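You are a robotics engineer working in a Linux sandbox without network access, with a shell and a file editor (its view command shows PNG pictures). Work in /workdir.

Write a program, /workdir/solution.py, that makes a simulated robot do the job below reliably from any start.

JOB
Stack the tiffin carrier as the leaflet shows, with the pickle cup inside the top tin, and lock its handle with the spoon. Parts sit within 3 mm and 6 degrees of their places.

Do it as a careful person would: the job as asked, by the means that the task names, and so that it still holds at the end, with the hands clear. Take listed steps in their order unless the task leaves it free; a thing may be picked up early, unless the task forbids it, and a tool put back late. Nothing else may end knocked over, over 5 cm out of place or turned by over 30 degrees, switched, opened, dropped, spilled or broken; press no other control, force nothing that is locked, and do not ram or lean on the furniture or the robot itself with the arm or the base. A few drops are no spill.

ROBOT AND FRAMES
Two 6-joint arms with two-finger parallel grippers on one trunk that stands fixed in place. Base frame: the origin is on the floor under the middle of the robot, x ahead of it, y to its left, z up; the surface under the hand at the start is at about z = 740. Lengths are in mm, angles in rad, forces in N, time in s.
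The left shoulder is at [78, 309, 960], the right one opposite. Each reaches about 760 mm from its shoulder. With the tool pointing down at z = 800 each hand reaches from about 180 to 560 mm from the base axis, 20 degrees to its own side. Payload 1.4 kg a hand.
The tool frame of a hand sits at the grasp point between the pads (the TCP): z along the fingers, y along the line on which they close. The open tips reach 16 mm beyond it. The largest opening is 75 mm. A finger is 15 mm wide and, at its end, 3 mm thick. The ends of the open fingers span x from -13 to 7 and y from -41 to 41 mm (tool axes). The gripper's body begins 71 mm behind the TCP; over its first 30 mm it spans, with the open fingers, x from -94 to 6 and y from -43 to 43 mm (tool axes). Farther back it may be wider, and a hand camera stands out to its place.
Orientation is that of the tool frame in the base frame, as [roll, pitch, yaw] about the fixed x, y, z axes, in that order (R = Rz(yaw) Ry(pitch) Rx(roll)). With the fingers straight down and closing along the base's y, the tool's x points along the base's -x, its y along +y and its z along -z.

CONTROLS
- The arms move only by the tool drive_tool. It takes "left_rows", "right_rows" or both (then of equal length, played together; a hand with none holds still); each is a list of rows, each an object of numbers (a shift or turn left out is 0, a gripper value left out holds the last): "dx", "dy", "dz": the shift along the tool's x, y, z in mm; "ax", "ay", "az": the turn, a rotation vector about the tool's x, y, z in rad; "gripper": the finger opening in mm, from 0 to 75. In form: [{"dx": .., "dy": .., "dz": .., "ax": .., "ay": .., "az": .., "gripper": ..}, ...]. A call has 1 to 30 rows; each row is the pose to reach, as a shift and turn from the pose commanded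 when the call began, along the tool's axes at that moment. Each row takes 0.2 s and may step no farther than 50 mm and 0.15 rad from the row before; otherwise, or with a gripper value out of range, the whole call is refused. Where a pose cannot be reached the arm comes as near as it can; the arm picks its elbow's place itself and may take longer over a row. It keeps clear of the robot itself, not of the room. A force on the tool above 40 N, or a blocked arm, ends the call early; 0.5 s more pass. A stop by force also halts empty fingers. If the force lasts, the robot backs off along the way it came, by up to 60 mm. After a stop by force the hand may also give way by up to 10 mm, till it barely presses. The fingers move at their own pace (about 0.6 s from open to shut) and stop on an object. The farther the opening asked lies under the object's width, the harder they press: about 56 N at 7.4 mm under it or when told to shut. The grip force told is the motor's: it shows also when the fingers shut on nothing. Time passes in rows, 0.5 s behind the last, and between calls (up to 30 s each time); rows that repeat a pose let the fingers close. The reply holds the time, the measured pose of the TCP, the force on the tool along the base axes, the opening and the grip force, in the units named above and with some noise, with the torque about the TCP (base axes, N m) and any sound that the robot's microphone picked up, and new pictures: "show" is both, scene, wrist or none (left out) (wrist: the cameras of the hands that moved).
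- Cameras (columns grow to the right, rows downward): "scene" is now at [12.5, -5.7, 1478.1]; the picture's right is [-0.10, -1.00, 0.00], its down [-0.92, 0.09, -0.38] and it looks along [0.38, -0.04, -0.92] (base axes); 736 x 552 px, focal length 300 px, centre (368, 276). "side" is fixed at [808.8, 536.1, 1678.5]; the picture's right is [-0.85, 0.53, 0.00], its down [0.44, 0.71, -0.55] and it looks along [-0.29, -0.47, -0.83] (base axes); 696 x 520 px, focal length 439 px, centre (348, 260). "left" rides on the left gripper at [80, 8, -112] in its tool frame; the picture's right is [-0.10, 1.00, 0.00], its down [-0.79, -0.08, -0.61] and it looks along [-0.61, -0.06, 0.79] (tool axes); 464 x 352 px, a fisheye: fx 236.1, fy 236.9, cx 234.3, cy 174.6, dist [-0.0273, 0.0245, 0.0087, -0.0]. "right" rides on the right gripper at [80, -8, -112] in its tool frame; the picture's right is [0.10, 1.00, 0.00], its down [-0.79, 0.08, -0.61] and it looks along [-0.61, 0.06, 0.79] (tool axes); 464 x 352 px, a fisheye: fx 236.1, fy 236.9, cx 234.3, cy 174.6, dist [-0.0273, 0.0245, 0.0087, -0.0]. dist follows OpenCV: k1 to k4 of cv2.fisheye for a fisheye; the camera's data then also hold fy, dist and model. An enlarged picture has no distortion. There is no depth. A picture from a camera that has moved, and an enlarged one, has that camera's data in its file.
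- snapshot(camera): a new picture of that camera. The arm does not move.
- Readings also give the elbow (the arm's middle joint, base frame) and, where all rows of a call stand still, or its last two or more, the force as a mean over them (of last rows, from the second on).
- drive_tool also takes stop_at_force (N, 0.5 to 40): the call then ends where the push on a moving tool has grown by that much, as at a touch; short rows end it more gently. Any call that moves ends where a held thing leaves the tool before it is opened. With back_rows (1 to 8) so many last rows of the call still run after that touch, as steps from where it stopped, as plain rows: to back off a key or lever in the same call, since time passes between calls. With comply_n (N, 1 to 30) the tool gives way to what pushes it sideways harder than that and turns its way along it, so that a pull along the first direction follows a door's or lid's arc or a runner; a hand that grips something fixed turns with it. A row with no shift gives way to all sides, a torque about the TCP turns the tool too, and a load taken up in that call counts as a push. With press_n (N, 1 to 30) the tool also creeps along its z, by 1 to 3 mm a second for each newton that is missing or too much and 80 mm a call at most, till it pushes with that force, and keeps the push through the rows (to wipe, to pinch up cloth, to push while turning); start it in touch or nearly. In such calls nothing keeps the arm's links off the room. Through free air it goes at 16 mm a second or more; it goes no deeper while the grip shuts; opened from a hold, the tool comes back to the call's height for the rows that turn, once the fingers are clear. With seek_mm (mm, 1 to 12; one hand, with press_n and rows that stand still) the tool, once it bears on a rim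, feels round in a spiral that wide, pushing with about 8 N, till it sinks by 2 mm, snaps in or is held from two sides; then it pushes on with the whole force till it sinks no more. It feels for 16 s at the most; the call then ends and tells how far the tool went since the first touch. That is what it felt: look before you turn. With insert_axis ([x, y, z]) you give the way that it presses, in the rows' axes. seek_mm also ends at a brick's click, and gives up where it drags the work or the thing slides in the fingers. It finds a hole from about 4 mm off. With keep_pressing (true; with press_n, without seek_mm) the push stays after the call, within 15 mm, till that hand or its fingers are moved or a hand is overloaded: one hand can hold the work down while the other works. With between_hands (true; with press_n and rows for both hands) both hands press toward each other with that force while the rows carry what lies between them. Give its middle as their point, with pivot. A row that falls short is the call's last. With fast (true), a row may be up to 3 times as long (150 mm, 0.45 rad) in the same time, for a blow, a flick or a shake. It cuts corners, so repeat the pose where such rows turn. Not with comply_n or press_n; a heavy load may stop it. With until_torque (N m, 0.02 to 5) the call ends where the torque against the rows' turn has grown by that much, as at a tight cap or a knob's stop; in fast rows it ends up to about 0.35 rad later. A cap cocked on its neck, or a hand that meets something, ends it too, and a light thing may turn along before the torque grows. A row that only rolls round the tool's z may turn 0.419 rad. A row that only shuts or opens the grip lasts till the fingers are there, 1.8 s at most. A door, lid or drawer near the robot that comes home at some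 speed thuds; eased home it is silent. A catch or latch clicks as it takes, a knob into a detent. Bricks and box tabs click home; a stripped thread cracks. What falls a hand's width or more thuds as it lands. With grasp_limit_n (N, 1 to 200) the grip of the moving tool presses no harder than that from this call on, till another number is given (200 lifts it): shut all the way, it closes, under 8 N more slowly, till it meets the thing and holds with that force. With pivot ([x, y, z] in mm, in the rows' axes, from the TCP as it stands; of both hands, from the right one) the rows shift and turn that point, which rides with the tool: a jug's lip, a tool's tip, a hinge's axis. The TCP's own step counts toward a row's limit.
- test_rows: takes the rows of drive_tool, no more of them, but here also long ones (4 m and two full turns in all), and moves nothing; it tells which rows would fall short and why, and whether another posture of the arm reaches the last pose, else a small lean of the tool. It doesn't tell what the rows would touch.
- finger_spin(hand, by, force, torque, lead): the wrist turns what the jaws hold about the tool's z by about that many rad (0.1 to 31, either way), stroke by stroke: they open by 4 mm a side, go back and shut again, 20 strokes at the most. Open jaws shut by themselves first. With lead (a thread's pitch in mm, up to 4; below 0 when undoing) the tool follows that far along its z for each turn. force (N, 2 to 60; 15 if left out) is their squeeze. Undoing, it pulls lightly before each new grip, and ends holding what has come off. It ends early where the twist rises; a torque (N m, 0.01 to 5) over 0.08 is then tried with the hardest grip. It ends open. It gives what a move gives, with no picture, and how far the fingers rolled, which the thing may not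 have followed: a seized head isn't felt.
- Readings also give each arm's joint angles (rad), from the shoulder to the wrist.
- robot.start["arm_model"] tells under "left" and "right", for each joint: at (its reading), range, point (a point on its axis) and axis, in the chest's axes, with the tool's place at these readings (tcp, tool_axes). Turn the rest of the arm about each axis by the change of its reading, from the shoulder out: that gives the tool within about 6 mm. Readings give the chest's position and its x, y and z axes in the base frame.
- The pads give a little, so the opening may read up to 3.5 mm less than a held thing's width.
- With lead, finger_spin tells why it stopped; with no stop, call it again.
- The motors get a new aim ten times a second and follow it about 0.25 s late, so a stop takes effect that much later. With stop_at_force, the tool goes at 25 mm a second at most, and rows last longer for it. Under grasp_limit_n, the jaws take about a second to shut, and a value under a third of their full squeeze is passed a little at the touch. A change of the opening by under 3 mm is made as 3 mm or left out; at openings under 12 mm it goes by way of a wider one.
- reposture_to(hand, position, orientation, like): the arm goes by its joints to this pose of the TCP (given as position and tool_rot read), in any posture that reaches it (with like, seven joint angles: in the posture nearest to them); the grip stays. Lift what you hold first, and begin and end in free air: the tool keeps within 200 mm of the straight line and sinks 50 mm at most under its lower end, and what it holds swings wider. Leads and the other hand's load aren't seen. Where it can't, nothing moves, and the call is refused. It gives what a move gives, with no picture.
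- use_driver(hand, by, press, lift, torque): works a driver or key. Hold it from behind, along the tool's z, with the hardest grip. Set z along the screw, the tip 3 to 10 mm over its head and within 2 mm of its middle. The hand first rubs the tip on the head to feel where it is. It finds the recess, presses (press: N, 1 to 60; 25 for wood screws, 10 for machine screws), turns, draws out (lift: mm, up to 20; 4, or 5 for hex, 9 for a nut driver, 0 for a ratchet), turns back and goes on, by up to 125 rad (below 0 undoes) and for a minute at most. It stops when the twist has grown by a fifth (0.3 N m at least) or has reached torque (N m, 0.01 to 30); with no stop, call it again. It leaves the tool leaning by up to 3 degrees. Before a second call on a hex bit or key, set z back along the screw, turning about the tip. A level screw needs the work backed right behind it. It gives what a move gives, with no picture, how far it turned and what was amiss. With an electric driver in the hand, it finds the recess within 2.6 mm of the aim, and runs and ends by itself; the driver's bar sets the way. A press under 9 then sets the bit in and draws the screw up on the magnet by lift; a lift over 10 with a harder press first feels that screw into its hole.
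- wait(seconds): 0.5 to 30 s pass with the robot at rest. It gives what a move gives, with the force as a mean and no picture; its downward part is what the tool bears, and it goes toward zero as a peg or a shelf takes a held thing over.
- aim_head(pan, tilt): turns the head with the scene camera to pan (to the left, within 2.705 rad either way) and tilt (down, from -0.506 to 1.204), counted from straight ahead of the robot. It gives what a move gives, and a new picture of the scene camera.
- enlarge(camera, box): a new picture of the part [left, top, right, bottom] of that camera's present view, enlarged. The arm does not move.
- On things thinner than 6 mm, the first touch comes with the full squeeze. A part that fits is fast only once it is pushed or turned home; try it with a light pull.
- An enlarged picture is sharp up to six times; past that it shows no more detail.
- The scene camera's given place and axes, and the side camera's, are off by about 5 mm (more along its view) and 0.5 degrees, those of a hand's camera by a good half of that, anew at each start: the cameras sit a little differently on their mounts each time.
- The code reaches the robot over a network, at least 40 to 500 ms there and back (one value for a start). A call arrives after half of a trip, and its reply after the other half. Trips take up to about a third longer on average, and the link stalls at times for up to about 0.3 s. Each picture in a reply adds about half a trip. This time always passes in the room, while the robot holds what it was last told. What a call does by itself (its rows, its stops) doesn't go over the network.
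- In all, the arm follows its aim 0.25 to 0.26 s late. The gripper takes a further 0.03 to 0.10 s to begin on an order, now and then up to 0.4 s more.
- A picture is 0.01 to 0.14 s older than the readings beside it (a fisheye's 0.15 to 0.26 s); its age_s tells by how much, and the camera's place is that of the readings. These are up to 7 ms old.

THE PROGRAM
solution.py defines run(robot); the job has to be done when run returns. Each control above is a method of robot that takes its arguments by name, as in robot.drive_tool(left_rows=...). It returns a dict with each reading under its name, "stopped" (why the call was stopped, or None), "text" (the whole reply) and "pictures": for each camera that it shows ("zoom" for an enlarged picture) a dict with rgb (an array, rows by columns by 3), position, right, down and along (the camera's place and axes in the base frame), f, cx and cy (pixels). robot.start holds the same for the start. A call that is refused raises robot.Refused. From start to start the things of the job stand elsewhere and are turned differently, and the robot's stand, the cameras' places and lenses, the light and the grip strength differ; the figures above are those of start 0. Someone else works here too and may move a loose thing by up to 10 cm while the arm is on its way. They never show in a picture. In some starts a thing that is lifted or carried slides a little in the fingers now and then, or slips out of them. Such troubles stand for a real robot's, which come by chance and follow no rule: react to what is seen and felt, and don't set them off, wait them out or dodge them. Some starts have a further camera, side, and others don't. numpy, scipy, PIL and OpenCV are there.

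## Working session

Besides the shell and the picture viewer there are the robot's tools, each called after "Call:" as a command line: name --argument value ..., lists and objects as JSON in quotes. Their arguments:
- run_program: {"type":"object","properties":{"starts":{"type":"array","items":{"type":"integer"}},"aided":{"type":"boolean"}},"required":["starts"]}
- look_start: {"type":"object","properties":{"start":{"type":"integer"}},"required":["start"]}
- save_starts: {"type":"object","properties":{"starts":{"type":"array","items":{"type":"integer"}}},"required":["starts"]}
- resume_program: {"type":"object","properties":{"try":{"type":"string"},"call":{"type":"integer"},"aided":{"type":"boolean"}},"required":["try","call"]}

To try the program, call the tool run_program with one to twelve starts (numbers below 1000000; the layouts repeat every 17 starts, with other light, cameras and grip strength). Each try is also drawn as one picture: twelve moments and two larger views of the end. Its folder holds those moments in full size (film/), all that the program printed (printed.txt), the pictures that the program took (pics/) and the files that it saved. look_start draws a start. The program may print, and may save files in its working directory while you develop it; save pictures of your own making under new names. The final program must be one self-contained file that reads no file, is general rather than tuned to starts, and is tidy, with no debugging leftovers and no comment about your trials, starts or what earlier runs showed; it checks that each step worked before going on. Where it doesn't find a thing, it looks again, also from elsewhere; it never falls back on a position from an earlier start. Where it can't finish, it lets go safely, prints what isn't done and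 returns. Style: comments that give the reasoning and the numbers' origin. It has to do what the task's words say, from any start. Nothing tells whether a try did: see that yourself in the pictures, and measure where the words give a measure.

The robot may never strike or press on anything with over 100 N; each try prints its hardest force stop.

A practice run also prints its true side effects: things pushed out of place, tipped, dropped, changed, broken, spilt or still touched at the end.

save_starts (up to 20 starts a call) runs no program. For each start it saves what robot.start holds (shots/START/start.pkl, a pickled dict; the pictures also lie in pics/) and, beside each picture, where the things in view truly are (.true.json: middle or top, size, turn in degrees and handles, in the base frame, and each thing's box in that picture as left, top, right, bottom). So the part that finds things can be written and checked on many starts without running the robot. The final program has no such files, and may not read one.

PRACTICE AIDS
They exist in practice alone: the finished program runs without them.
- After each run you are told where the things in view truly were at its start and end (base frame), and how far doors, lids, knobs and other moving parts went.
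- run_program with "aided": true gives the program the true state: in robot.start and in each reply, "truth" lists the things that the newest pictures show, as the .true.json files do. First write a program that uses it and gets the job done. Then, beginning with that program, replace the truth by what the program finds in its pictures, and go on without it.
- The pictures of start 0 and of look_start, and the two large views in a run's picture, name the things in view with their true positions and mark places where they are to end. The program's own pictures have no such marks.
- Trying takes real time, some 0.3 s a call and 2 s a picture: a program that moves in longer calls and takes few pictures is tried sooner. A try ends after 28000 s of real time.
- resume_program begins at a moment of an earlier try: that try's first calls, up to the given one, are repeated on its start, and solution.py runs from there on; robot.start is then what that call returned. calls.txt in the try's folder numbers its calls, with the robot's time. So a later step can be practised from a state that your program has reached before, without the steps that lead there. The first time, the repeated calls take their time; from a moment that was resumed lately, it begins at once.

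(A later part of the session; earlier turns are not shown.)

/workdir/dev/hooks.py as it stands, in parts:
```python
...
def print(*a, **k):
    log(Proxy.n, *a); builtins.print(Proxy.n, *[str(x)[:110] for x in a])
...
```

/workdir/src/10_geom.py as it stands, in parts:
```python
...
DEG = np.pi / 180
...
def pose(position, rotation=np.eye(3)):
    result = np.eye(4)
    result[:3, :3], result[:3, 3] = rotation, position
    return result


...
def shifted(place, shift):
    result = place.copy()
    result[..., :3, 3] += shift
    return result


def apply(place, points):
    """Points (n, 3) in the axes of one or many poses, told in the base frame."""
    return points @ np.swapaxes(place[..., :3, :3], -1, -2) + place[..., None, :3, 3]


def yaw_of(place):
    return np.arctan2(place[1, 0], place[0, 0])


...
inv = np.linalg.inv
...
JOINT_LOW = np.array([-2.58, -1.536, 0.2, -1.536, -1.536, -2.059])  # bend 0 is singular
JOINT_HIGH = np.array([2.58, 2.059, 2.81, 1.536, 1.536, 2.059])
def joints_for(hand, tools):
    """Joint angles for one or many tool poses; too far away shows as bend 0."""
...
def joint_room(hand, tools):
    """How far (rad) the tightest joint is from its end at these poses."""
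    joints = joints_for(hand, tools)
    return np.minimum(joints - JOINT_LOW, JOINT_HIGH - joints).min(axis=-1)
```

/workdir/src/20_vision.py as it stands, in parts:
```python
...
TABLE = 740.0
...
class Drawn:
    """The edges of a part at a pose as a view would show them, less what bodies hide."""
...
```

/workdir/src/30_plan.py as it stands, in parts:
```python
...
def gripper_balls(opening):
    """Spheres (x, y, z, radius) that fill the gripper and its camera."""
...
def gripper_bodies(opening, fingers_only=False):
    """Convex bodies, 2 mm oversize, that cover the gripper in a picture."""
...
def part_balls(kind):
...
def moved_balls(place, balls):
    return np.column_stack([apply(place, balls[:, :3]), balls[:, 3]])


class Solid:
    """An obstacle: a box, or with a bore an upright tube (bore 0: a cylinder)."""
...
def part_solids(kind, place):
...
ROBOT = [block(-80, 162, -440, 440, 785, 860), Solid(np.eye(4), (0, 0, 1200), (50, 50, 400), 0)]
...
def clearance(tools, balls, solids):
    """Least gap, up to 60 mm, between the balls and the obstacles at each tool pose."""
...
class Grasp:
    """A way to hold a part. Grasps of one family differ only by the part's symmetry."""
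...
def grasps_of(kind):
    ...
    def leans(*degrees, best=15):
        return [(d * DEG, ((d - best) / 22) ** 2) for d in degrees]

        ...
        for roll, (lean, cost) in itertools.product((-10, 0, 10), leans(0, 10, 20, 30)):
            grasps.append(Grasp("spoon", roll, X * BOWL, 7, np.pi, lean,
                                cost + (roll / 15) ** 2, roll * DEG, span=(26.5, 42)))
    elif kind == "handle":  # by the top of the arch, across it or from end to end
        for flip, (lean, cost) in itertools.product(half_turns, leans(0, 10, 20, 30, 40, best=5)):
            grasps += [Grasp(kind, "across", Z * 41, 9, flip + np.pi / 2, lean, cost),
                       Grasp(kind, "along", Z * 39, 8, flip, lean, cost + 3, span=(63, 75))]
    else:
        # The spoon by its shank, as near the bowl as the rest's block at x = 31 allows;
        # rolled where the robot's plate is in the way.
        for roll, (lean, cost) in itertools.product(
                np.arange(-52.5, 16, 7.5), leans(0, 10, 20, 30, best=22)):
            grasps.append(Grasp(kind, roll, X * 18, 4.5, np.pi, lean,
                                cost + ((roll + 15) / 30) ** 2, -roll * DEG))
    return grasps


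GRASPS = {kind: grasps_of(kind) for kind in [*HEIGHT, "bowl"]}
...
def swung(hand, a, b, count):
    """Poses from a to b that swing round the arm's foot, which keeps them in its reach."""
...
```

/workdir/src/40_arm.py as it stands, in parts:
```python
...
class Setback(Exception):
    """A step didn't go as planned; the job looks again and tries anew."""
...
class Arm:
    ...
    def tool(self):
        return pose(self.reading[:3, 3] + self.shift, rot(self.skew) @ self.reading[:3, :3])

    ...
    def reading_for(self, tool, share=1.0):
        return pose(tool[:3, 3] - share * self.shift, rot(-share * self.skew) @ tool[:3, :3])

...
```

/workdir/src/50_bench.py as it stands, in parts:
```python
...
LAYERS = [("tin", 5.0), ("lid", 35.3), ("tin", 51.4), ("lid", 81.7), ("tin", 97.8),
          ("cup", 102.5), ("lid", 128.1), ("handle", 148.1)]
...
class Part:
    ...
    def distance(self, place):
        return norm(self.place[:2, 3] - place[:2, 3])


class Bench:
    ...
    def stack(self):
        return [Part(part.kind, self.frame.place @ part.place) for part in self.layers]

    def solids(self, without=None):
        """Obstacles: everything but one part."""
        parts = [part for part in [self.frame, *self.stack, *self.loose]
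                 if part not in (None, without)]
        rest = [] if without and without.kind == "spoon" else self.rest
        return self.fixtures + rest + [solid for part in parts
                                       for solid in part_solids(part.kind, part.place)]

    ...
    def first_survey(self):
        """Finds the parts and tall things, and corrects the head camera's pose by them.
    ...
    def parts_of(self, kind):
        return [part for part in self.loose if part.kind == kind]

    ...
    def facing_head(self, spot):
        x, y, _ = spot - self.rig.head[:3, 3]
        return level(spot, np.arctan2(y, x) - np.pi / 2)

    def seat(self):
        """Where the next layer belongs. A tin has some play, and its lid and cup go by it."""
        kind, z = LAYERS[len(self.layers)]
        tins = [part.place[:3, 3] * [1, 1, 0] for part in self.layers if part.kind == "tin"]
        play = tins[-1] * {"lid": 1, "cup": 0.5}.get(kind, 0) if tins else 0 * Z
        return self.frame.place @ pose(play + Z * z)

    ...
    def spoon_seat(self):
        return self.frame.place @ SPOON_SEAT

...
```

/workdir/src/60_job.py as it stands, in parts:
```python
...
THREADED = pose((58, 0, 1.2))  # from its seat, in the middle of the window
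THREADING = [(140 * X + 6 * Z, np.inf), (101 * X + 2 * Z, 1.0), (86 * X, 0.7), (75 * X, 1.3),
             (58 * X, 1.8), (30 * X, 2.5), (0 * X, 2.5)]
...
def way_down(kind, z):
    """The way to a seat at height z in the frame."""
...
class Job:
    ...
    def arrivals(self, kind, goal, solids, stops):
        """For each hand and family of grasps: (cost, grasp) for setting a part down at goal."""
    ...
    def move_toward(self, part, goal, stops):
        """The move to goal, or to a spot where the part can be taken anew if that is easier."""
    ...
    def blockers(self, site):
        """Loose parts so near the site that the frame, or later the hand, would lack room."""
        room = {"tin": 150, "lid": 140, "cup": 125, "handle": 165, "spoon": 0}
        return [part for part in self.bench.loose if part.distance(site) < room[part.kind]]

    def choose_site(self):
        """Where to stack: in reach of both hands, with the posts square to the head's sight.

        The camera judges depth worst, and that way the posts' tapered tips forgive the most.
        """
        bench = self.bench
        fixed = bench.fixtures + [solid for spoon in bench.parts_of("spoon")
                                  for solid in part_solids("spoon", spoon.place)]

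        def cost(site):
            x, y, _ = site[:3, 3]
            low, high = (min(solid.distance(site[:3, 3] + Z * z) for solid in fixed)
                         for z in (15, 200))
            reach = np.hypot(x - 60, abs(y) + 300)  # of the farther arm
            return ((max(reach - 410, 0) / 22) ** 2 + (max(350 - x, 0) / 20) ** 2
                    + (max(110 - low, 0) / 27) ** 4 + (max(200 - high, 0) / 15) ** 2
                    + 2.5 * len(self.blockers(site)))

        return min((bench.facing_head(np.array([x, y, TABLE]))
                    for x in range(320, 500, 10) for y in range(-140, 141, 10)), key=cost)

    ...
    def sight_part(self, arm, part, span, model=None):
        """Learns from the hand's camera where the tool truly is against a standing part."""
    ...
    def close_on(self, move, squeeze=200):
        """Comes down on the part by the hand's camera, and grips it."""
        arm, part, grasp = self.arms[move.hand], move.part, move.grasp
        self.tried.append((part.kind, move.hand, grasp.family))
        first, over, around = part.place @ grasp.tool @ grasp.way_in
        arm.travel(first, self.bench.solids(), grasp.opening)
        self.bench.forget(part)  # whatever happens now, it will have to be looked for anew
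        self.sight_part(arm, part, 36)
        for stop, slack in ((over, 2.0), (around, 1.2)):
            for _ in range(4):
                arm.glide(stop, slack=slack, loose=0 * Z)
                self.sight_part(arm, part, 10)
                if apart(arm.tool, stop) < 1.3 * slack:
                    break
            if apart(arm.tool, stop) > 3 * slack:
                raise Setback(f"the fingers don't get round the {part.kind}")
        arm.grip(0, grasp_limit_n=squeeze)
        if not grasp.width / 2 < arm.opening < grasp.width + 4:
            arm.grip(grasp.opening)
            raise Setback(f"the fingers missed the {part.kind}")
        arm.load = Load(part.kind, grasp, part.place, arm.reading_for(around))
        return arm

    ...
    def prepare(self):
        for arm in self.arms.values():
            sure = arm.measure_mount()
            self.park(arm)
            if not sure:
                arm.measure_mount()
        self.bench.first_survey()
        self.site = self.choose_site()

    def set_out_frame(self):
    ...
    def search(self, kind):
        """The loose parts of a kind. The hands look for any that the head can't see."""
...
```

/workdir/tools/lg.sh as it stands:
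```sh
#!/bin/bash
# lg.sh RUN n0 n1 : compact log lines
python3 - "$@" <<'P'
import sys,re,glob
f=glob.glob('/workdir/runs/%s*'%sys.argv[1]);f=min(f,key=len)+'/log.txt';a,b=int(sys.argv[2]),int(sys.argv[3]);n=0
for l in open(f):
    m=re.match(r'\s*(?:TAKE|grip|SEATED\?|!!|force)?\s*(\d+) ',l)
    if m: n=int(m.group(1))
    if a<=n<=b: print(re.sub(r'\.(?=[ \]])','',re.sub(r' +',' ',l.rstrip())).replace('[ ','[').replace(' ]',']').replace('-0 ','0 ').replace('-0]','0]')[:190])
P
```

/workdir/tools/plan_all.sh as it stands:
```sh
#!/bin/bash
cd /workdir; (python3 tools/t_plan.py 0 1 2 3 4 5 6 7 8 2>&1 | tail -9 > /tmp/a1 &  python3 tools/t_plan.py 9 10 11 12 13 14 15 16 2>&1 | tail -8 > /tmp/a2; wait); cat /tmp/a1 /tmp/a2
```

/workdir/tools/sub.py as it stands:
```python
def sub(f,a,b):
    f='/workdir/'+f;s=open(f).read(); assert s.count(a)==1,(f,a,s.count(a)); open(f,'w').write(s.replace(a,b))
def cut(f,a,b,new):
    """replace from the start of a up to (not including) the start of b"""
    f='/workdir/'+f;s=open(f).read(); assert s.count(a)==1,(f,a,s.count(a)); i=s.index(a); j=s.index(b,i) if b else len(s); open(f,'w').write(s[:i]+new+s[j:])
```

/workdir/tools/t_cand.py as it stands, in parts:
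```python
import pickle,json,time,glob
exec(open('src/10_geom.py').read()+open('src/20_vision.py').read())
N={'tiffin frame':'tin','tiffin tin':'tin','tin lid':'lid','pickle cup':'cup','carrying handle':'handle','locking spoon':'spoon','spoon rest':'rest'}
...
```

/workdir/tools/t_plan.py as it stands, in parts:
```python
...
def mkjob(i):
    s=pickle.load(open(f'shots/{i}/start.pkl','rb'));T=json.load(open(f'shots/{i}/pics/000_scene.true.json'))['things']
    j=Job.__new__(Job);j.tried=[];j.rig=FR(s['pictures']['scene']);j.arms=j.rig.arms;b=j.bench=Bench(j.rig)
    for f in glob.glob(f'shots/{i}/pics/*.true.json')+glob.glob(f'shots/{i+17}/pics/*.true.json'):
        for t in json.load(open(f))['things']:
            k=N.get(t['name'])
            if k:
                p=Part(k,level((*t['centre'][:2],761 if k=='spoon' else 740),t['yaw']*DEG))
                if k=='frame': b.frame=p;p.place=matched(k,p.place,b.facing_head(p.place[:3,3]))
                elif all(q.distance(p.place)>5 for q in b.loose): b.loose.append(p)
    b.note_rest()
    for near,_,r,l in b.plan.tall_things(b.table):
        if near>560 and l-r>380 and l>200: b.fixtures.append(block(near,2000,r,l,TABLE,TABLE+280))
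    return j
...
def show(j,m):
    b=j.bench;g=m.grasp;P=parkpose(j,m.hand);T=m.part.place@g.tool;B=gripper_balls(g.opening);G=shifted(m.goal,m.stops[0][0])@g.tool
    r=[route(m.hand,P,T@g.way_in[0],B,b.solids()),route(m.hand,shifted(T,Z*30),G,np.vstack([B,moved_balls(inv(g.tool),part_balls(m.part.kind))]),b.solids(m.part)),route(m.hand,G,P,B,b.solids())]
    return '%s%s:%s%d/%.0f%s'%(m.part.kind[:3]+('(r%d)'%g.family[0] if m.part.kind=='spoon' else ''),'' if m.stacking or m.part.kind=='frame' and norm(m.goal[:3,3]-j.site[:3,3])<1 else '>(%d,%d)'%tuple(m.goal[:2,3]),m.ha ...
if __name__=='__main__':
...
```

```bash
cd /workdir && tools/lg.sh 033_start10 530 999 | grep "tip \|grip\|Setback\|spoon_in\|Trying" | cut -c1-160; sed -i "s/p=Part(k,level((\*t\['centre'\]\[:2\],761 if k=='spoon' else 740),t\['yaw'\]\*DEG))/p=Part(k,level((*t['centre'][:2],740),t['yaw']*DEG)@(ON_REST if k=='spoon' else np.eye(4)))/" tools/t_plan.py; tools/plan_all.sh | cut -c1-260
```

```text
 tip [97.4 1.6 4.9] bowl [276.4 6.8 4.7] rot [7.6 0.2 1.7] agree 0.51
 tip [58.1 -0.5 4.4] bowl [237.1 -0.2 3.6] rot [-1.6 0.2 0.1] agree 0.67
 tip [59.3 0 3.4] bowl [238.3 0.5 3.6] rot [-0.7 0 0.2] agree 0.70
 tip [43.8 0.3 1.2] bowl [222.8 0.8 1] rot [-0.2 0.1 0.1] agree 0.75
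 tip [33 -0.6 2] bowl [212 -0.4 2.3] rot [-0.4 -0.1 0.1] agree 0.77
 tip [18 0.9 1.6] bowl [197 1.4 2.2] rot [-0.1 -0.2 0.2] agree 0.76
 tip [-9.7 0.1 1] bowl [169.3 0.6 1.7] rot [0.1 -0.2 0.2] agree 0.81
 tip [-39.9 -0.2 -0.4] bowl [139.1 0.9 1.1] rot [0 -0.5 0.3] agree 0.69
 grip 564 15 -> 14.5 shift [4.4 6.2 -0.9] skew [0.3 -3.3 1.5] sag [-0.6 -2 -3.6 1.8 3 0.4] F [-1.5 -1.4 0.3]
 569 spoon_in_posts spoon 0.33/0.30 [335.3 -25.4 897.4] t12.5 y-96 d[-16.6 -7.3 0] r[-0.2 -2 -0.8] F[1 1 -1] T 342 -83 892 y-95 t17
 569 spoon_in_posts spoon 0.28/0.26 [335.9 -25.5 897.3] t14.8 y-96 d[-16 -7.3 0] r[0.1 0.7 -0.8] F[1 1 -1] T 342 -83 892 y-95 t17
 569 spoon_in_posts spoon 0.30/0.28 [331.6 -63.9 897.3] t9.4 y-96 d[-17.5 -15.9 0] r[-0.5 -5.1 -0.4] F[1 1 -1] T 342 -83 892 y-95 t17
 569 spoon_in_posts spoon 0.32/0.29 [331.8 -63.3 897.3] t15.9 y-96 d[-17.3 -15.3 0] r[0 -0.5 -0.7] F[1 1 -1] T 342 -83 892 y-95 t17
 570 spoon_in_posts spoon 0.80/0.72 [346.4 -76.8 894] t16.2 y-95 d[-0.4 -4.1 0] r[-1.9 -11.7 -3.6] F[1 1 -1] T 342 -83 892 y-95 t17
 570 spoon_in_posts spoon 0.80/0.71 [346 -78.3 894] t17.9 y-94 d[-0.8 -5.6 0] r[2.3 15 5.9] F[1 1 -1] T 342 -83 892 y-95 t17
 570 spoon_in_posts spoon 0.78/0.69 [351 -79.2 885.4] t15.9 y-96 d[6.9 22.2 0] r[-2.2 -12.6 -4] F[1 1 -1] T 342 -83 892 y-95 t17
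 570 spoon_in_posts spoon 0.78/0.69 [350.8 -79.9 885.4] t16.8 y-95 d[6.7 21.4 0] r[1.3 14.7 4.9] F[1 1 -1] T 342 -83 892 y-95 t17
 tip [-37.4 0.3 23.4] bowl [135 0 -25] rot [-3.1 15.7 0.3] agree 0.64
 grip 586 0 -> 26.9 shift [3.1 7.7 4.8] skew [-0.8 -1.7 0.1] sag [-1.2 -0.1 -1.7 2.8 -0.5 0.4] F [1 0.4 0]
 tip [-37.2 0.1 23.7] bowl [135.2 0.4 -24.7] rot [-3.8 15.7 0.6] agree 0.66
 tip [-44.6 -0.6 5] bowl [134.2 -1.1 -3.5] rot [-0.1 2.7 -0.1] agree 0.67
 tip [-47.7 -1.7 2.8] bowl [131.3 -0.9 -1.7] rot [-0.3 1.4 0.2] agree 0.59
 tip [-46 -1.6 2.4] bowl [133 -0.9 -1.2] rot [0 1.1 0.2] agree 0.55
 tip [-68.6 0.9 3.2] bowl [110.4 0.6 -0.5] rot [-0.1 1.2 -0.1] agree 0.57
 tip [-71.3 1 1.1] bowl [107.7 0.3 0.6] rot [0 0.2 -0.2] agree 0.69
 tip [-84 1.2 0.5] bowl [95 0.5 0.7] rot [0 -0.1 -0.2] agree 0.65
 tip [-101.8 0.1 1] bowl [77.2 -0.1 1.2] rot [0.1 -0.1 -0.1] agree 0.61
 tip [-100.6 0 0.4] bowl [78.4 -0.5 1.3] rot [0.3 -0.3 -0.2] agree 0.58
 grip 623 42 -> 42.0 shift [2.1 9.3 2.3] skew [3.1 -1.1 -0.3] sag [1 -1.4 -4 2.3 2.7 1.6] F [0.8 0.7 -0.5]
 628 spoon_in_posts spoon 0.00/0.00 [351.9 -18.2 897.4] t14.5 y-95 d[0 0 0] r[0 0 0] F[0 2 -2] T 346 -25 896 y-95 t15
 628 spoon_in_posts spoon 0.95/0.83 [351.2 -19.1 897.4] t20.0 y-95 d[-0.7 -0.9 0] r[-0.5 -4.5 0] F[0 2 -2] T 346 -25 896 y-95 t15
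 628 spoon_in_posts spoon 0.46/0.42 [348.5 -43.7 897.3] t17.0 y-95 d[-0.6 4.3 0] r[0.8 2.4 0.6] F[0 2 -2] T 346 -25 896 y-95 t15
 628 spoon_in_posts spoon 0.95/0.83 [351.3 -19.1 897.3] t20.0 y-95 d[2.2 28.9 0] r[-0.5 -4.5 0] F[0 2 -2] T 346 -25 896 y-95 t15
0 [410.   0.] han>(354,-418):R10/0 fra:R50/3 tin:L50/5 lid:L20/4 tin>(330,302):L20/8 tin:L50/5 lid:R20/4 tin:R50/9 cup:L20/3 lid:R30/3 han:R30/4 spo(r0):R20/1  11s
1 [350.   0.] han>(378,-418):R20/1 fra:L30/1 tin:L40/3 lid:R10/3 tin:L40/3 lid:L20/3 tin:R30/4 cup:L20/3 lid:R20/3 han:R20/3 spo(r-30)>(378,-442):R20/5 spo(r-7):R20/1  11s
2 [340. -50.] lid>(354,278):L20/1 fra:L20/0 tin:R20/5 lid:R10/3 tin:L50/5 lid:L20/4 tin:L30/1 cup:L20/3 lid:L30/4 han:R20/4!1 spo(r-7):R20/1  6s
3 [360.   0.] han>(306,-394):R10/1 lid>(306,-202):R10/1 fra:L30/1 tin:L40/3 lid:R10/3 tin:L40/3 lid:R20/3 tin:R40/2 cup:L20/3 lid:L20/3 han:R30/6 spo(r-7):R20/1  7s
4 [350.   0.] han>(330,566):L0/0 fra:R20/0 tin:L20/2 lid:L10/3 tin:L20/2 lid:R20/3 tin:R20/1 cup:L20/3 lid:R20/3 han:L20/3 the spoon isn't in view and in reach 6s
5 [400.   0.] lid>(450,-394):R20/0 han>(402,494):L10/0 fra:L30/1 tin:L20/7 lid:R20/3 tin:L50/5 lid:R20/3 tin>(522,-346):R50/8 tin:R30/1 cup:L20/3 lid:L30/3 han:L30/4 spo(r0):R20/1  10s
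6 [350.   0.] han>(330,-586):R0/0 fra:R20/0 tin:L20/2 lid:L10/3 tin:L20/3 lid:R20/3 tin:R20/2 cup:R30/3 lid:R20/3 han:R20/3 the spoon isn't in view and in reach 6s
7 [400.   0.] han>(378,-394):R30/2 fra:L30/1 tin:R50/4 lid:L20/3 tin:L50/5 lid:R20/3 tin:L30/2 cup:L20/3 lid:R30/3 han:R30/4 spo(r0):R20/1  5s
8 [350.   0.] lid>(330,-250):R10/1 fra:L20/1 tin:L40/4 lid:R10/3 tin:L40/3 lid:R20/3 tin:R30/4 cup:L20/3 lid:L20/3 han:R20/6 the spoon isn't in view and in reach 8s
9 [340. -30.] lid>(378,-250):R10/0 fra:L20/0 tin:L50/4 lid:R10/3 tin:L50/4 lid:L20/4 tin:L40/4 cup:L20/3 lid:R38/4 han:L30/8 spo(r-22):R20/4  7s
10 [350.   0.] han>(450,350):L0/0 fra:L20/0 tin:L20/3 lid:R10/3 tin:L20/3 lid:R20/3 tin>(402,-466):R30/4 tin:R20/1 cup:L20/3 lid:L20/3 han:L20/3 spo(r-30)>(378,-514):R30/5 spo(r-7):R20/1  11s
11 [360.   0.] lid>(354,-370):R10/0 fra:L30/1 tin:L40/3 lid:R20/3 tin>(546,-81):R30/7 tin:R40/3 lid:R20/3 tin:L30/2 cup:L20/3 lid:L20/3 han:L20/3 spo(r-7):R20/1  11s
12 [350.   0.] fra:L20/0 tin:L40/3 lid:R10/3 tin:L40/3 lid:R20/3 tin:L40/2 cup:L20/3 lid:L20/3 han:L30/6 the spoon isn't in view and in reach 5s
13 [350.   0.] han>(498,446):L10/1 fra:R30/1 tin:R20/2 lid:R10/3 tin:L30/3 lid:L20/3 tin:L20/1 cup:L20/3 lid:R20/3 han:L20/3 the spoon isn't in view and in reach 6s
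14 [400.   0.] lid>(378,-394):R10/0 han>(570,470):L30/1 fra:L20/2 tin:R40/5 lid:R20/3 tin:L50/6 lid:R20/3 tin:L30/3 cup:L20/3 lid:L30/3 han:L30/4 spo(r-7):R20/1  12s
15 [350.   0.] han>(306,-322):R20/2 fra:L30/1 tin:R40/2 lid:R10/3 tin:L40/3 lid:R20/3 tin:L20/1 cup:L20/3 lid:L20/4 han:R20/4 the spoon isn't in view and in reach 6s
16 [350.   0.] han>(306,446):L0/0 fra:L30/1 tin:R40/3 lid:R10/3 tin:L30/3 lid:R20/3 tin:L20/2 cup:L20/3 lid:L20/3 han:L20/3 spo(r-15):R20/5  7s
```

View /workdir/runs/033_start10/film.png

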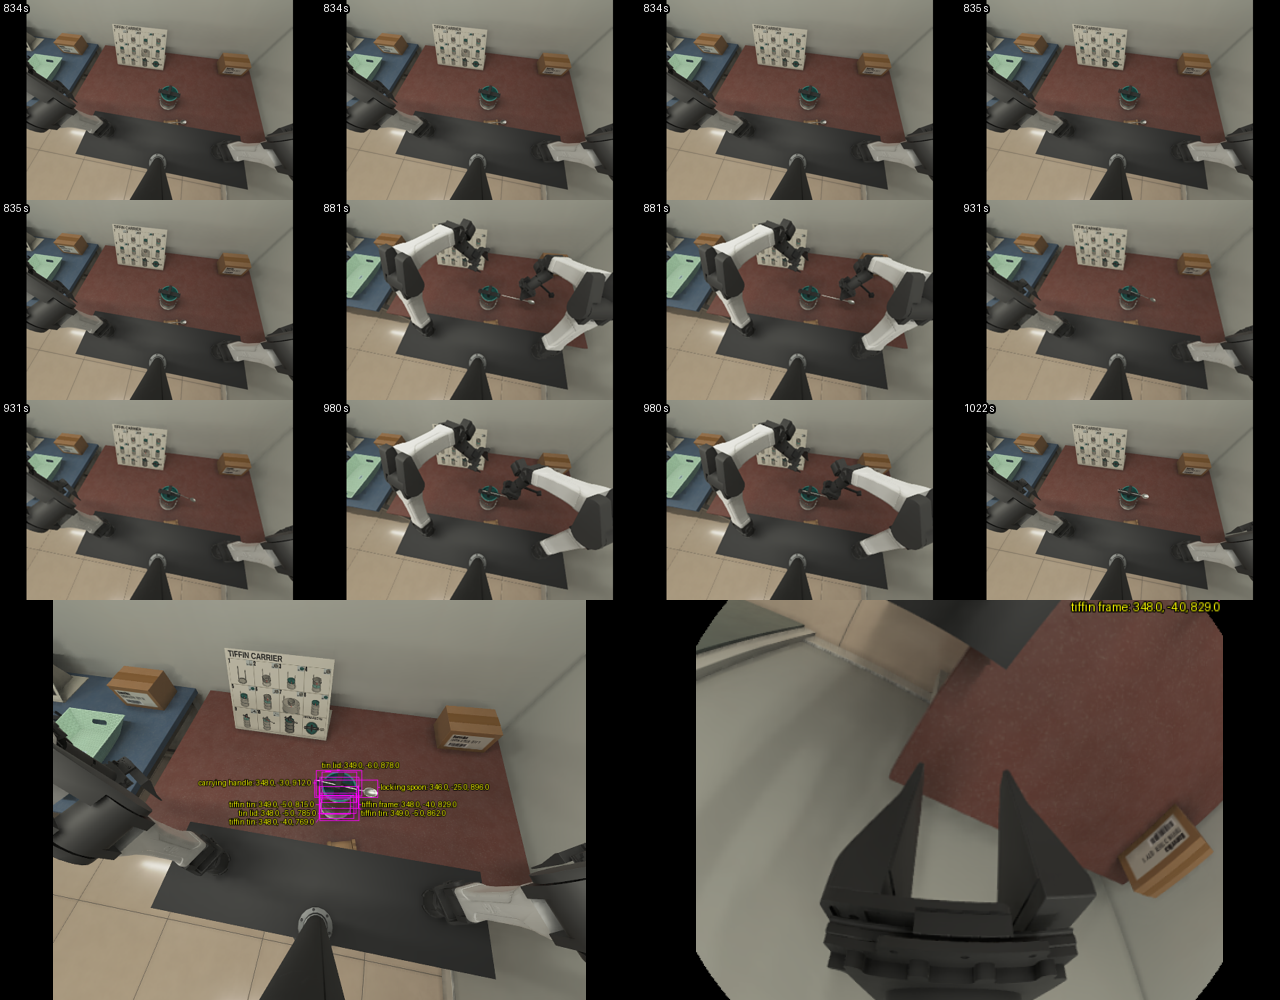

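```bash
cd /workdir; cat > tools/t_sp2.py <<'E'
import sys;sys.argv=sys.argv[:1]
exec(open('/workdir/tools/t_plan.py').read())
for i in range(17):
    j=mkjob(i);b=j.bench;site=j.choose_site();b.frame.place=site
    sp=b.parts_of('spoon')[0];b.loose=[sp]
    while len(b.layers)<8: b.layers.append(Part(LAYERS[len(b.layers)][0],inv(site)@b.seat()))
    print('L',i,sp.place[:3,3],round(yaw_of(sp.place)/DEG),site[:2,3])
    if i not in (4,6,8,12,13,15,10): continue
    S=b.solids(sp)
    for lean in (0,10,20,30):
        o=[]
        for g in GRASPS['spoon']:
            if round(g.family[1]/DEG)==lean and g.family[0]<0:
                T=sp.place@g.tool@g.way_in
                o.append('%d:%.0f/%.2f'%(g.family[0],clearance(T,gripper_balls(g.opening),S).min(),joint_room('right',T).min()))
        print('   ',lean,' '.join(o))
    A=j.arrivals('spoon',b.spoon_seat()@THREADED,S,THREADING)
    if i==4: print({(k[1][0].item(),round(k[1][1]/DEG)):round(float(v[0]),1) for k,v in A.items()})
E
python3 tools/t_sp2.py | cut -c1-700
```

```text
L 0 [313.  73. 761.] -101 [410.   0.]
L 1 [207. 123. 761.] -98 [350.   0.]
L 2 [261. 136. 761.] -90 [340. -50.]
L 3 [244.  38. 761.] -95 [360.   0.]
L 4 [198. -99. 761.] -88 [350.   0.]
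    0 -52:-14/0.30 -45:-3/0.43 -37:11/0.56 -30:14/0.67 -22:2/0.75 -15:-10/0.67 -7:-22/0.60
    10 -52:-4/0.40 -45:5/0.53 -37:18/0.67 -30:18/0.72 -22:5/0.62 -15:-9/0.53 -7:-20/0.45
    20 -52:7/0.48 -45:18/0.62 -37:30/0.71 -30:17/0.60 -22:5/0.49 -15:-7/0.39 -7:-19/0.30
    30 -52:22/0.55 -45:29/0.70 -37:28/0.61 -30:17/0.49 -22:5/0.38 -15:-7/0.27 -7:-19/0.17
{(-15.0, 10): 2.9, (-15.0, 20): 2.1, (-15.0, 30): 2.4, (-7.5, 0): 4.1, (-7.5, 10): 1.5, (-7.5, 20): 0.9, (-7.5, 30): 1.2, (0.0, 0): 5.5, (0.0, 10): 1.7, (0.0, 20): 1.1, (0.0, 30): 1.8}
L 5 [292.  59. 761.] -93 [400.   0.]
L 6 [196.   1. 761.] -105 [350.   0.]
    0 -52:-32/0.40 -45:-15/0.51 -37:-2/0.59 -30:10/0.66 -22:-1/0.72 -15:-13/0.76 -7:-24/0.78
    10 -52:-23/0.62 -45:-21/0.73 -37:-5/0.82 -30:7/0.89 -22:-5/0.92 -15:-17/0.89 -7:-27/0.87
    20 -52:-21/0.81 -45:-12/0.88 -37:2/0.82 -30:-5/0.77 -22:-17/0.72 -15:-26/0.69 -7:-29/0.67
    30 -52:-16/0.73 -45:-8/0.69 -37:-6/0.63 -30:-15/0.58 -22:-24/0.54 -15:-33/0.51 -7:-43/0.48
L 7 [293.   0. 761.] -80 [400.   0.]
L 8 [181. 210. 761.] -90 [350.   0.]
    0 -52:17/-0.21 -45:15/-0.20 -37:12/-0.20 -30:-1/-0.20 -22:-13/-0.20 -15:-22/-0.20 -7:-27/-0.20
    10 -52:17/-0.20 -45:15/-0.20 -37:12/-0.20 -30:-0/0.02 -22:-13/0.28 -15:-22/0.43 -7:-27/0.53
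    20 -52:12/0.05 -45:15/0.37 -37:11/0.55 -30:-1/0.67 -22:-13/0.77 -15:-25/0.84 -7:-29/0.91
    30 -52:16/0.71 -45:15/0.82 -37:9/0.92 -30:-3/1.00 -22:-14/1.07 -15:-25/1.13 -7:-35/1.18
L 9 [209.  99. 761.] -94 [340. -30.]
L 10 [194. -52. 761.] -75 [350.   0.]
    0 -52:-23/0.15 -45:-2/0.31 -37:9/0.45 -30:-3/0.59 -22:-15/0.72 -15:-22/0.83 -7:-27/0.74
    10 -52:-21/0.25 -45:-6/0.41 -37:10/0.56 -30:7/0.71 -22:-4/0.80 -15:-14/0.70 -7:-23/0.59
    20 -52:-21/0.34 -45:-12/0.50 -37:9/0.66 -30:15/0.81 -22:3/0.68 -15:-9/0.57 -7:-20/0.46
    30 -52:-22/0.42 -45:-6/0.58 -37:13/0.74 -30:21/0.70 -22:8/0.58 -15:-5/0.46 -7:-16/0.35
L 11 [257. 147. 761.] -96 [360.   0.]
L 12 [202. 190. 761.] -98 [350.   0.]
    0 -52:10/-0.20 -45:30/-0.20 -37:30/-0.20 -30:18/-0.20 -22:6/-0.20 -15:-6/-0.20 -7:-17/-0.20
    10 -52:-3/-0.20 -45:18/-0.03 -37:29/0.26 -30:16/0.41 -22:4/0.49 -15:-8/0.55 -7:-19/0.59
    20 -52:2/0.55 -45:18/0.65 -37:26/0.74 -30:14/0.81 -22:2/0.86 -15:-10/0.91 -7:-21/0.95
    30 -52:8/0.77 -45:29/0.89 -37:21/1.03 -30:10/1.15 -22:-1/1.19 -15:-12/1.23 -7:-22/1.25
L 13 [188.   3. 761.] -93 [350.   0.]
    0 -52:-22/0.25 -45:-4/0.39 -37:11/0.50 -30:6/0.60 -22:-7/0.69 -15:-19/0.76 -7:-27/0.82
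    10 -52:-25/0.45 -45:-8/0.58 -37:8/0.70 -30:5/0.81 -22:-7/0.90 -15:-20/0.89 -7:-27/0.84
    20 -52:-21/0.64 -45:-13/0.78 -37:6/0.90 -30:3/0.84 -22:-9/0.76 -15:-20/0.70 -7:-29/0.65
    30 -52:-22/0.72 -45:-8/0.81 -37:11/0.74 -30:1/0.66 -22:-10/0.59 -15:-21/0.53 -7:-32/0.47
L 14 [294. 103. 761.] -90 [400.   0.]
L 15 [203.  42. 761.] -113 [350.   0.]
    0 -52:-27/0.47 -45:-14/0.55 -37:1/0.61 -30:16/0.64 -22:4/0.67 -15:-7/0.67 -7:-18/0.67
    10 -52:-25/0.75 -45:-19/0.82 -37:-3/0.87 -30:-1/0.90 -22:-6/0.92 -15:-13/0.93 -7:-23/0.92
    20 -52:-21/0.81 -45:-17/0.94 -37:-8/0.91 -30:-19/0.88 -22:-27/0.87 -15:-26/0.87 -7:-29/0.87
    30 -52:-22/0.77 -45:-13/0.73 -37:-21/0.71 -30:-30/0.68 -22:-39/0.66 -15:-48/0.66 -7:-50/0.66
L 16 [215. -43. 761.] -92 [350.   0.]
```

```bash
cd /workdir && cat > tools/t_sp3.py <<'E'
import sys;sys.argv=sys.argv[:1]
exec(open('/workdir/tools/t_plan.py').read())
j=mkjob(13);b=j.bench;b.loose=[]
while len(b.layers)<8: b.layers.append(Part(LAYERS[len(b.layers)][0],inv(b.frame.place)@b.seat()))
for xy in ((350,0),(380,0),(410,0),(360,50),(360,-50)):
    b.frame.place=b.facing_head(np.array([*xy,TABLE]));S=b.solids();print(xy)
    goal=b.spoon_seat()@THREADED
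    for lean in (0,10,20,30):
        o=[]
        for g in GRASPS['spoon']:
            if round(g.family[1]/DEG)==lean and -40<g.family[0]<10:
                T=np.array([goal@pose(s)@g.tool for s,_ in THREADING]);q=joints_for('right',T);R=np.minimum(q-JOINT_LOW,JOINT_HIGH-q).min(0)
                W=goal@pose(THREADING[1][0]);d=Drawn('spoon',W,b.plan.view,[apply(W@g.tool,x) for x in gripper_bodies(4)])
                o.append('%d:%.0f/%.2f(j%d)h%.2f'%(g.family[0],clearance(T,gripper_balls(g.opening),S).min(),R.min(),R.argmin(),1-len(d.pixels)/d.total))
        print('   ',lean,' '.join(o))
E
python3 tools/t_sp3.py | cut -c1-200; grep TAKE runs/033_start10/log.txt
```

```text
(350, 0)
    0 -37:9/-0.42(j3)h0.09 -30:9/-0.22(j3)h0.09 -22:9/-0.04(j3)h0.11 -15:9/0.11(j3)h0.11 -7:9/0.26(j3)h0.13 0:9/0.40(j3)h0.48 7:9/0.54(j3)h0.51
    10 -37:13/-0.27(j3)h0.07 -30:14/-0.09(j3)h0.09 -22:15/0.07(j3)h0.09 -15:15/0.22(j3)h0.11 -7:14/0.36(j3)h0.16 0:14/0.50(j3)h0.30 7:14/0.64(j3)h0.56
    20 -37:15/-0.19(j3)h0.09 -30:16/-0.05(j3)h0.09 -22:17/0.09(j3)h0.09 -15:18/0.24(j3)h0.10 -7:18/0.38(j3)h0.20 0:18/0.52(j3)h0.33 7:18/0.67(j3)h0.66
    30 -37:16/-0.18(j3)h0.09 -30:16/-0.04(j3)h0.09 -22:17/0.10(j3)h0.10 -15:17/0.24(j3)h0.11 -7:18/0.38(j3)h0.28 0:18/0.53(j3)h0.40 7:18/0.60(j5)h0.56
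(380, 0)
    0 -37:9/-0.64(j3)h0.09 -30:9/-0.42(j3)h0.09 -22:9/-0.16(j3)h0.10 -15:9/0.03(j3)h0.11 -7:9/0.20(j3)h0.13 0:9/0.36(j3)h0.32 7:9/0.51(j3)h0.50
    10 -37:13/-0.56(j3)h0.07 -30:14/-0.23(j3)h0.07 -22:15/-0.02(j3)h0.09 -15:15/0.16(j3)h0.10 -7:14/0.32(j3)h0.11 0:14/0.48(j3)h0.27 7:14/0.64(j3)h0.54
    20 -37:15/-0.31(j3)h0.07 -30:16/-0.13(j3)h0.09 -22:17/0.03(j3)h0.09 -15:18/0.19(j3)h0.10 -7:18/0.34(j3)h0.15 0:18/0.50(j3)h0.28 7:18/0.66(j3)h0.63
    30 -37:16/-0.28(j3)h0.09 -30:16/-0.12(j3)h0.09 -22:17/0.04(j3)h0.09 -15:17/0.20(j3)h0.10 -7:18/0.35(j3)h0.24 0:18/0.51(j3)h0.37 7:18/0.59(j5)h0.56
(410, 0)
    0 -37:9/-0.70(j3)h0.09 -30:9/-0.57(j3)h0.09 -22:9/-0.44(j3)h0.09 -15:9/-0.09(j3)h0.11 -7:9/0.12(j3)h0.12 0:9/0.30(j3)h0.15 7:9/0.47(j3)h0.49
    10 -37:13/-0.66(j3)h0.07 -30:14/-0.51(j3)h0.07 -22:15/-0.17(j3)h0.09 -15:15/0.06(j3)h0.09 -7:14/0.26(j3)h0.11 0:14/0.44(j3)h0.22 7:14/0.61(j3)h0.51
    20 -37:15/-0.60(j3)h0.07 -30:16/-0.27(j3)h0.09 -22:17/-0.06(j3)h0.09 -15:18/0.12(j3)h0.10 -7:18/0.30(j3)h0.10 0:18/0.47(j3)h0.24 7:18/0.64(j3)h0.44
    30 -37:16/-0.42(j3)h0.07 -30:16/-0.22(j3)h0.09 -22:17/-0.04(j3)h0.09 -15:17/0.14(j3)h0.10 -7:18/0.31(j3)h0.11 0:18/0.48(j3)h0.34 7:18/0.58(j5)h0.49
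(360, 50)
    0 -37:9/-0.69(j3)h0.09 -30:9/-0.57(j3)h0.09 -22:9/-0.40(j3)h0.11 -15:9/-0.09(j3)h0.11 -7:9/0.12(j3)h0.13 0:9/0.30(j3)h0.48 7:9/0.47(j3)h0.50
    10 -37:13/-0.65(j3)h0.07 -30:14/-0.51(j3)h0.09 -22:15/-0.16(j3)h0.09 -15:15/0.07(j3)h0.11 -7:14/0.26(j3)h0.15 0:14/0.44(j3)h0.28 7:14/0.61(j3)h0.55
    20 -37:15/-0.57(j3)h0.09 -30:16/-0.25(j3)h0.09 -22:17/-0.04(j3)h0.09 -15:18/0.13(j3)h0.10 -7:18/0.31(j3)h0.17 0:18/0.48(j3)h0.32 7:18/0.65(j3)h0.66
    30 -37:16/-0.39(j3)h0.09 -30:16/-0.20(j3)h0.09 -22:17/-0.02(j3)h0.10 -15:17/0.15(j3)h0.11 -7:18/0.32(j3)h0.27 0:18/0.49(j3)h0.39 7:18/0.59(j5)h0.56
(360, -50)
    0 -37:9/-0.25(j3)h0.09 -30:9/-0.10(j3)h0.09 -22:9/0.05(j3)h0.10 -15:9/0.19(j3)h0.11 -7:9/0.32(j3)h0.13 0:9/0.44(j3)h0.46 7:9/0.56(j3)h0.50
    10 -37:13/-0.14(j3)h0.07 -30:14/-0.01(j3)h0.09 -22:15/0.12(j3)h0.09 -15:15/0.25(j3)h0.11 -7:14/0.38(j3)h0.12 0:14/0.50(j3)h0.28 7:14/0.63(j3)h0.55
    20 -37:15/-0.13(j3)h0.09 -30:16/0.00(j3)h0.09 -22:17/0.13(j3)h0.09 -15:18/0.26(j3)h0.10 -7:18/0.39(j3)h0.17 0:18/0.51(j3)h0.32 7:18/0.64(j3)h0.66
    30 -37:16/-0.12(j3)h0.09 -30:16/0.00(j3)h0.09 -22:17/0.13(j3)h0.09 -15:17/0.25(j3)h0.11 -7:18/0.38(j3)h0.27 0:18/0.51(j3)h0.38 7:18/0.56(j5)h0.56
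TAKE 511 t=0 spoon right [199.4 -45.  761. ] -> [346.4 -76.1 898.4] lean 30 cost 4.0 -22.5
TAKE 574 t=939 spoon right [346.5 -76.8 893.6] -> [352.  -18.2 897.3] lean 20 cost 0.1 0
```

```bash
cd /workdir && cat > /tmp/ed.py <<'E'
exec(open('/workdir/tools/sub.py').read())
V='src/20_vision.py';B='src/50_bench.py';J='src/60_job.py';P='src/30_plan.py'
cut(P,"        # The spoon by its shank, as near","    return grasps\n",'''        # The spoon by its shank, as near the bowl as the rest's block at x = 31 allows; rolled
        # where the robot's plate is in the way. It may be let go rolled by under 30 degrees,
        # and still settles bowl up on the flats of its shank; so a family spans 22.5 degrees.
        for most, less, (lean, cost) in itertools.product(
                (-15, -7.5, 7.5), (0, 7.5, 15, 22.5), leans(0, 10, 20, 30, best=22)):
            roll = most - less
            grasps.append(Grasp(kind, most, X * 18, 4.5, np.pi, lean,
                                cost + ((roll + 8) / 30) ** 2 - most / 30, -roll * DEG))
''')
cut(J,"        fixed = bench.fixtures + [solid","        return min((bench.facing_head",'''        spoons = [solid for spoon in bench.parts_of("spoon")
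                  for solid in part_solids("spoon", spoon.place)]

        def cost(site):
            x, y, _ = foot = site[:3, 3]
            low, high = (min(solid.distance(foot + Z * z) for solid in bench.fixtures)
                         for z in (15, 200))
            # For a spoon close to the robot's plate, the hand has to lean toward the stack.
            lacking = max([110 - low, 0] + [np.interp(spoon.place[0, 3], (205, 245), (178, 110))
                                            - spoon.distance(foot + Z * 15) for spoon in spoons])
            reach = np.hypot(x - 60, abs(y) + 300)  # of the farther arm
            return ((max(reach - 410, 0) / 22) ** 2 + (max(350 - x, 0) / 20) ** 2
                    + (lacking / 27) ** 4 + (max(200 - high, 0) / 15) ** 2
                    + 2.5 * len(self.blockers(site)))

''')
sub(J,'''        self.bench.first_survey()
''','''        self.bench.first_survey()
        self.search("spoon")  # it bears on the site
''')
sub(J,'''        self.sight_part(arm, part, 36)
        for stop, slack in''','''        self.sight_part(arm, part, 36)
        reading = arm.reading_for(around)
        if clearance(reading[None], gripper_balls(grasp.opening)[-45:], ROBOT[:1])[0] < 1:
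            # The robot keeps off its plate by the readings, so plan round where they put it.
            plate = ROBOT[0]
            self.bench.fixtures.append(Solid(around @ inv(reading) @ plate.place, 0 * Z, plate.half))
            raise Setback("the robot's plate is in the way")
        for stop, slack in''')
sub(J,'''        if clearance(reading[None], gripper_balls(grasp.opening)[-45:], ROBOT[:1])[0] < 1:
            # The robot keeps off its plate by the readings, so plan round where they put it.
            plate = ROBOT[0]
''','''        plate, balls = ROBOT[0], moved_balls(reading, gripper_balls(grasp.opening))
        if np.any(plate.distance(balls[:, :3]) < balls[:, 3]):
            # The robot keeps off its plate by the readings, so plan round where they put it.
''')
E
python3 /tmp/ed.py; sed -i "s/'(r%d)'%g.family\[0\]/'(r%d,%d)'%(np.arctan2(-g.tool[2,1],-g.tool[1,1])\/DEG,np.arctan2(m.goal[2,1],m.goal[2,2])\/DEG)/" tools/t_plan.py; tools/plan_all.sh | sed -E 's/\] .*han:/] han:/' | cut -c1-260
```

```text
0 [410.   0.] han:R30/4 spo(r7,-7):R20/1  11s
1 [370.   0.] han:R20/4 spo(r-29,22):R20/1  11s
2 [340. -50.] han:R20/4!1 spo(r0,-7):R20/1  6s
3 [350.  30.] han:R30/6 spo(r-7,0):R20/1  6s
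4 [380.   0.] han:L30/4 spo(r-29,22):R20/2  6s
5 [400.   0.] han:L30/4 spo(r0,0):R20/1  10s
6 [380.   0.] han:R30/4 spo(r-29,22):R10/5  6s
7 [400.   0.] han:R30/4 spo(r7,-7):R20/1  5s
8 [350.   0.] han:R20/6 spo(r-37,22):R30/4  9s
9 [390.   0.] han:R30/7 spo(r-29,22):R20/1  5s
10 [370.   0.] han:L20/4 spo(r-29,22):R30/2  12s
11 [350.   0.] han:L20/3 spo(r-7,0):R20/1  11s
12 [350.   0.] han:L30/6 spo(r-29,22):R20/2  6s
13 [370.   0.] han:L20/4 spo(r-37,22):R20/3  6s
14 [400.   0.] han:L30/4 spo(r0,0):R20/1  12s
15 [380.   0.] han:R30/4 spo(r-29,22):R0/6  6s
16 [380.   0.] han:L30/4 spo(r-29,22):R20/1  7s
```

```bash
cd /workdir; cat /tmp/a1 /tmp/a2 | cut -c1-230; cat > tools/t_r2.py <<'E'
import sys;sys.argv=sys.argv[:1]
exec(open('/workdir/tools/t_plan.py').read())
j=mkjob(2);b=j.bench;site=j.choose_site();b.frame.place=site;j.site=site
b.loose=b.parts_of('spoon')+b.parts_of('handle');h=b.loose[1]
while len(b.layers)<7: b.layers.append(Part(LAYERS[len(b.layers)][0],inv(site)@b.seat()))
m=j.move_toward(h,b.seat(),way_down('handle',148.1));g=m.grasp
T=shifted(h.place@g.tool,Z*30);G=shifted(m.goal,m.stops[0][0])@g.tool
print(h.place[:3,3],yaw_of(h.place)/DEG,m.hand,joints_for(m.hand,T)/DEG,joints_for(m.hand,G)/DEG,T[:3,3],G[:3,3])
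B=np.vstack([gripper_balls(g.opening),moved_balls(inv(g.tool),part_balls('handle'))]);S=b.solids(h)
W=swung(m.hand,shifted(T,Z*(G[2,3]-T[2,3])),G,12);print(clearance(W,B,S),joint_room(m.hand,W)*100)
W=swung(m.hand,T,shifted(T,Z*(G[2,3]-T[2,3])),12);print(clearance(W,B,S),joint_room(m.hand,W)*100)
E
python3 tools/t_r2.py
```

```text
0 [410.   0.] han>(354,-418):R10/0 fra:R50/3 tin:L50/5 lid:L20/4 tin>(330,302):L20/8 tin:L50/5 lid:R20/4 tin:R50/9 cup:L20/3 lid:R30/3 han:R30/4 spo(r7,-7):R20/1  11s
1 [370.   0.] han>(378,-418):R20/1 fra:L30/1 tin:L40/3 lid:L20/3 tin:L40/3 lid:R20/3 tin:R30/4 cup:L20/3 lid:R20/3 han:R20/4 spo(r-29,22):R20/1  11s
2 [340. -50.] lid>(354,278):L20/1 fra:L20/0 tin:R20/5 lid:R10/3 tin:L50/5 lid:L20/4 tin:L30/1 cup:L20/3 lid:L30/4 han:R20/4!1 spo(r0,-7):R20/1  6s
3 [350.  30.] han>(306,-394):R10/1 fra:L30/1 tin:L20/2 lid:L10/3 tin:L20/2 lid:R20/3 tin:R40/3 cup:L20/3 lid:R30/3 han:R30/6 spo(r-7,0):R20/1  6s
4 [380.   0.] han>(330,566):L0/0 fra:R20/0 tin:L40/3 lid:R20/3 tin:L40/3 lid:L20/3 tin:R30/1 cup:L20/3 lid:R20/4 han:L30/4 spo(r-29,22):R20/2  6s
5 [400.   0.] lid>(450,-394):R20/0 han>(402,494):L10/0 fra:L30/1 tin:L20/7 lid:R20/3 tin:L50/5 lid:R20/3 tin>(522,-346):R50/8 tin:R30/1 cup:L20/3 lid:L30/3 han:L30/4 spo(r0,0):R20/1  10s
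6 [380.   0.] han>(330,-586):R0/0 fra:R20/0 tin:L40/4 lid:R20/3 tin:L20/5 lid:L20/3 tin:R20/2 cup:R30/3 lid:R30/3 han:R30/4 spo(r-29,22):R10/5  6s
7 [400.   0.] han>(378,-394):R30/2 fra:L30/1 tin:R50/4 lid:L20/3 tin:L50/5 lid:R20/3 tin:L30/2 cup:L20/3 lid:R30/3 han:R30/4 spo(r7,-7):R20/1  5s
8 [350.   0.] lid>(330,-250):R10/1 fra:L20/1 tin:L40/4 lid:R10/3 tin:L40/3 lid:R20/3 tin:R30/4 cup:L20/3 lid:L20/3 han:R20/6 spo(r-37,22):R30/4  9s
9 [390.   0.] lid>(378,-250):R10/0 fra:L20/0 tin:L50/5 lid:R20/3 tin:L50/5 lid:L20/4 tin:L40/4 cup:L20/3 lid:R38/4 han:R30/7 spo(r-29,22):R20/1  5s
10 [370.   0.] han>(450,350):L0/0 fra:L20/0 tin:L40/4 lid:R20/3 tin:L20/5 lid:R20/3 tin>(402,-466):R30/5 tin:R30/1 cup:L20/3 lid:L20/3 han:L20/4 spo(r-29,22):R30/2  12s
11 [350.   0.] lid>(354,-370):R10/0 fra:L30/1 tin:L40/3 lid:R10/3 tin>(546,-81):R30/6 tin:R40/2 lid:R20/3 tin:L30/2 cup:L20/3 lid:L20/3 han:L20/3 spo(r-7,0):R20/1  11s
12 [350.   0.] fra:L20/0 tin:L40/3 lid:R10/3 tin:L40/3 lid:R20/3 tin:L40/2 cup:L20/3 lid:L20/3 han:L30/6 spo(r-29,22):R20/2  6s
13 [370.   0.] han>(498,446):L10/1 fra:R30/1 tin:R40/3 lid:R20/3 tin:L30/4 lid:R20/3 tin:L20/2 cup:L20/3 lid:L20/3 han:L20/4 spo(r-37,22):R20/3  6s
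14 [400.   0.] lid>(378,-394):R10/0 han>(570,470):L30/1 fra:L20/2 tin:R40/5 lid:R20/3 tin:L50/6 lid:R20/3 tin:L30/3 cup:L20/3 lid:L30/3 han:L30/4 spo(r0,0):R20/1  12s
15 [380.   0.] han>(306,-322):R20/2 fra:L30/1 tin:R40/3 lid:R20/3 tin:L50/4 lid:R20/3 tin:L30/1 cup:L20/3 lid:R30/4 han:R30/4 spo(r-29,22):R0/6  6s
16 [380.   0.] han>(306,446):L0/0 fra:L30/1 tin:R40/4 lid:R20/3 tin:L40/5 lid:R20/3 tin:L30/3 cup:L20/3 lid:L30/3 han:L30/4 spo(r-29,22):R20/1  7s
[334. 115. 740.] -89.00000000000001 right [ 58.6  51.6  52.5  51.1 -16.8 -56. ] [ 44.5  17.   67.2  70.5 -16.5 -54.5] [328.2 114.9 818.7] [334.3 -48.8 993.7]
[45.2 34.5 28.  27.3 27.1 27.  27.  27.  27.  27.1 27.3 27.6] [-20.  -20.   -3.    5.7  11.4  15.7  19.3  22.3  24.9  27.   28.9  30.5]
[22.3 28.4 30.9 28.3 28.6 30.4 28.3 28.8 33.2 33.2 36.8 45.2] [ 64.4  59.3  54.   48.4  42.5  36.2  29.3  21.6  12.5  -1.5 -20.  -20. ]
```

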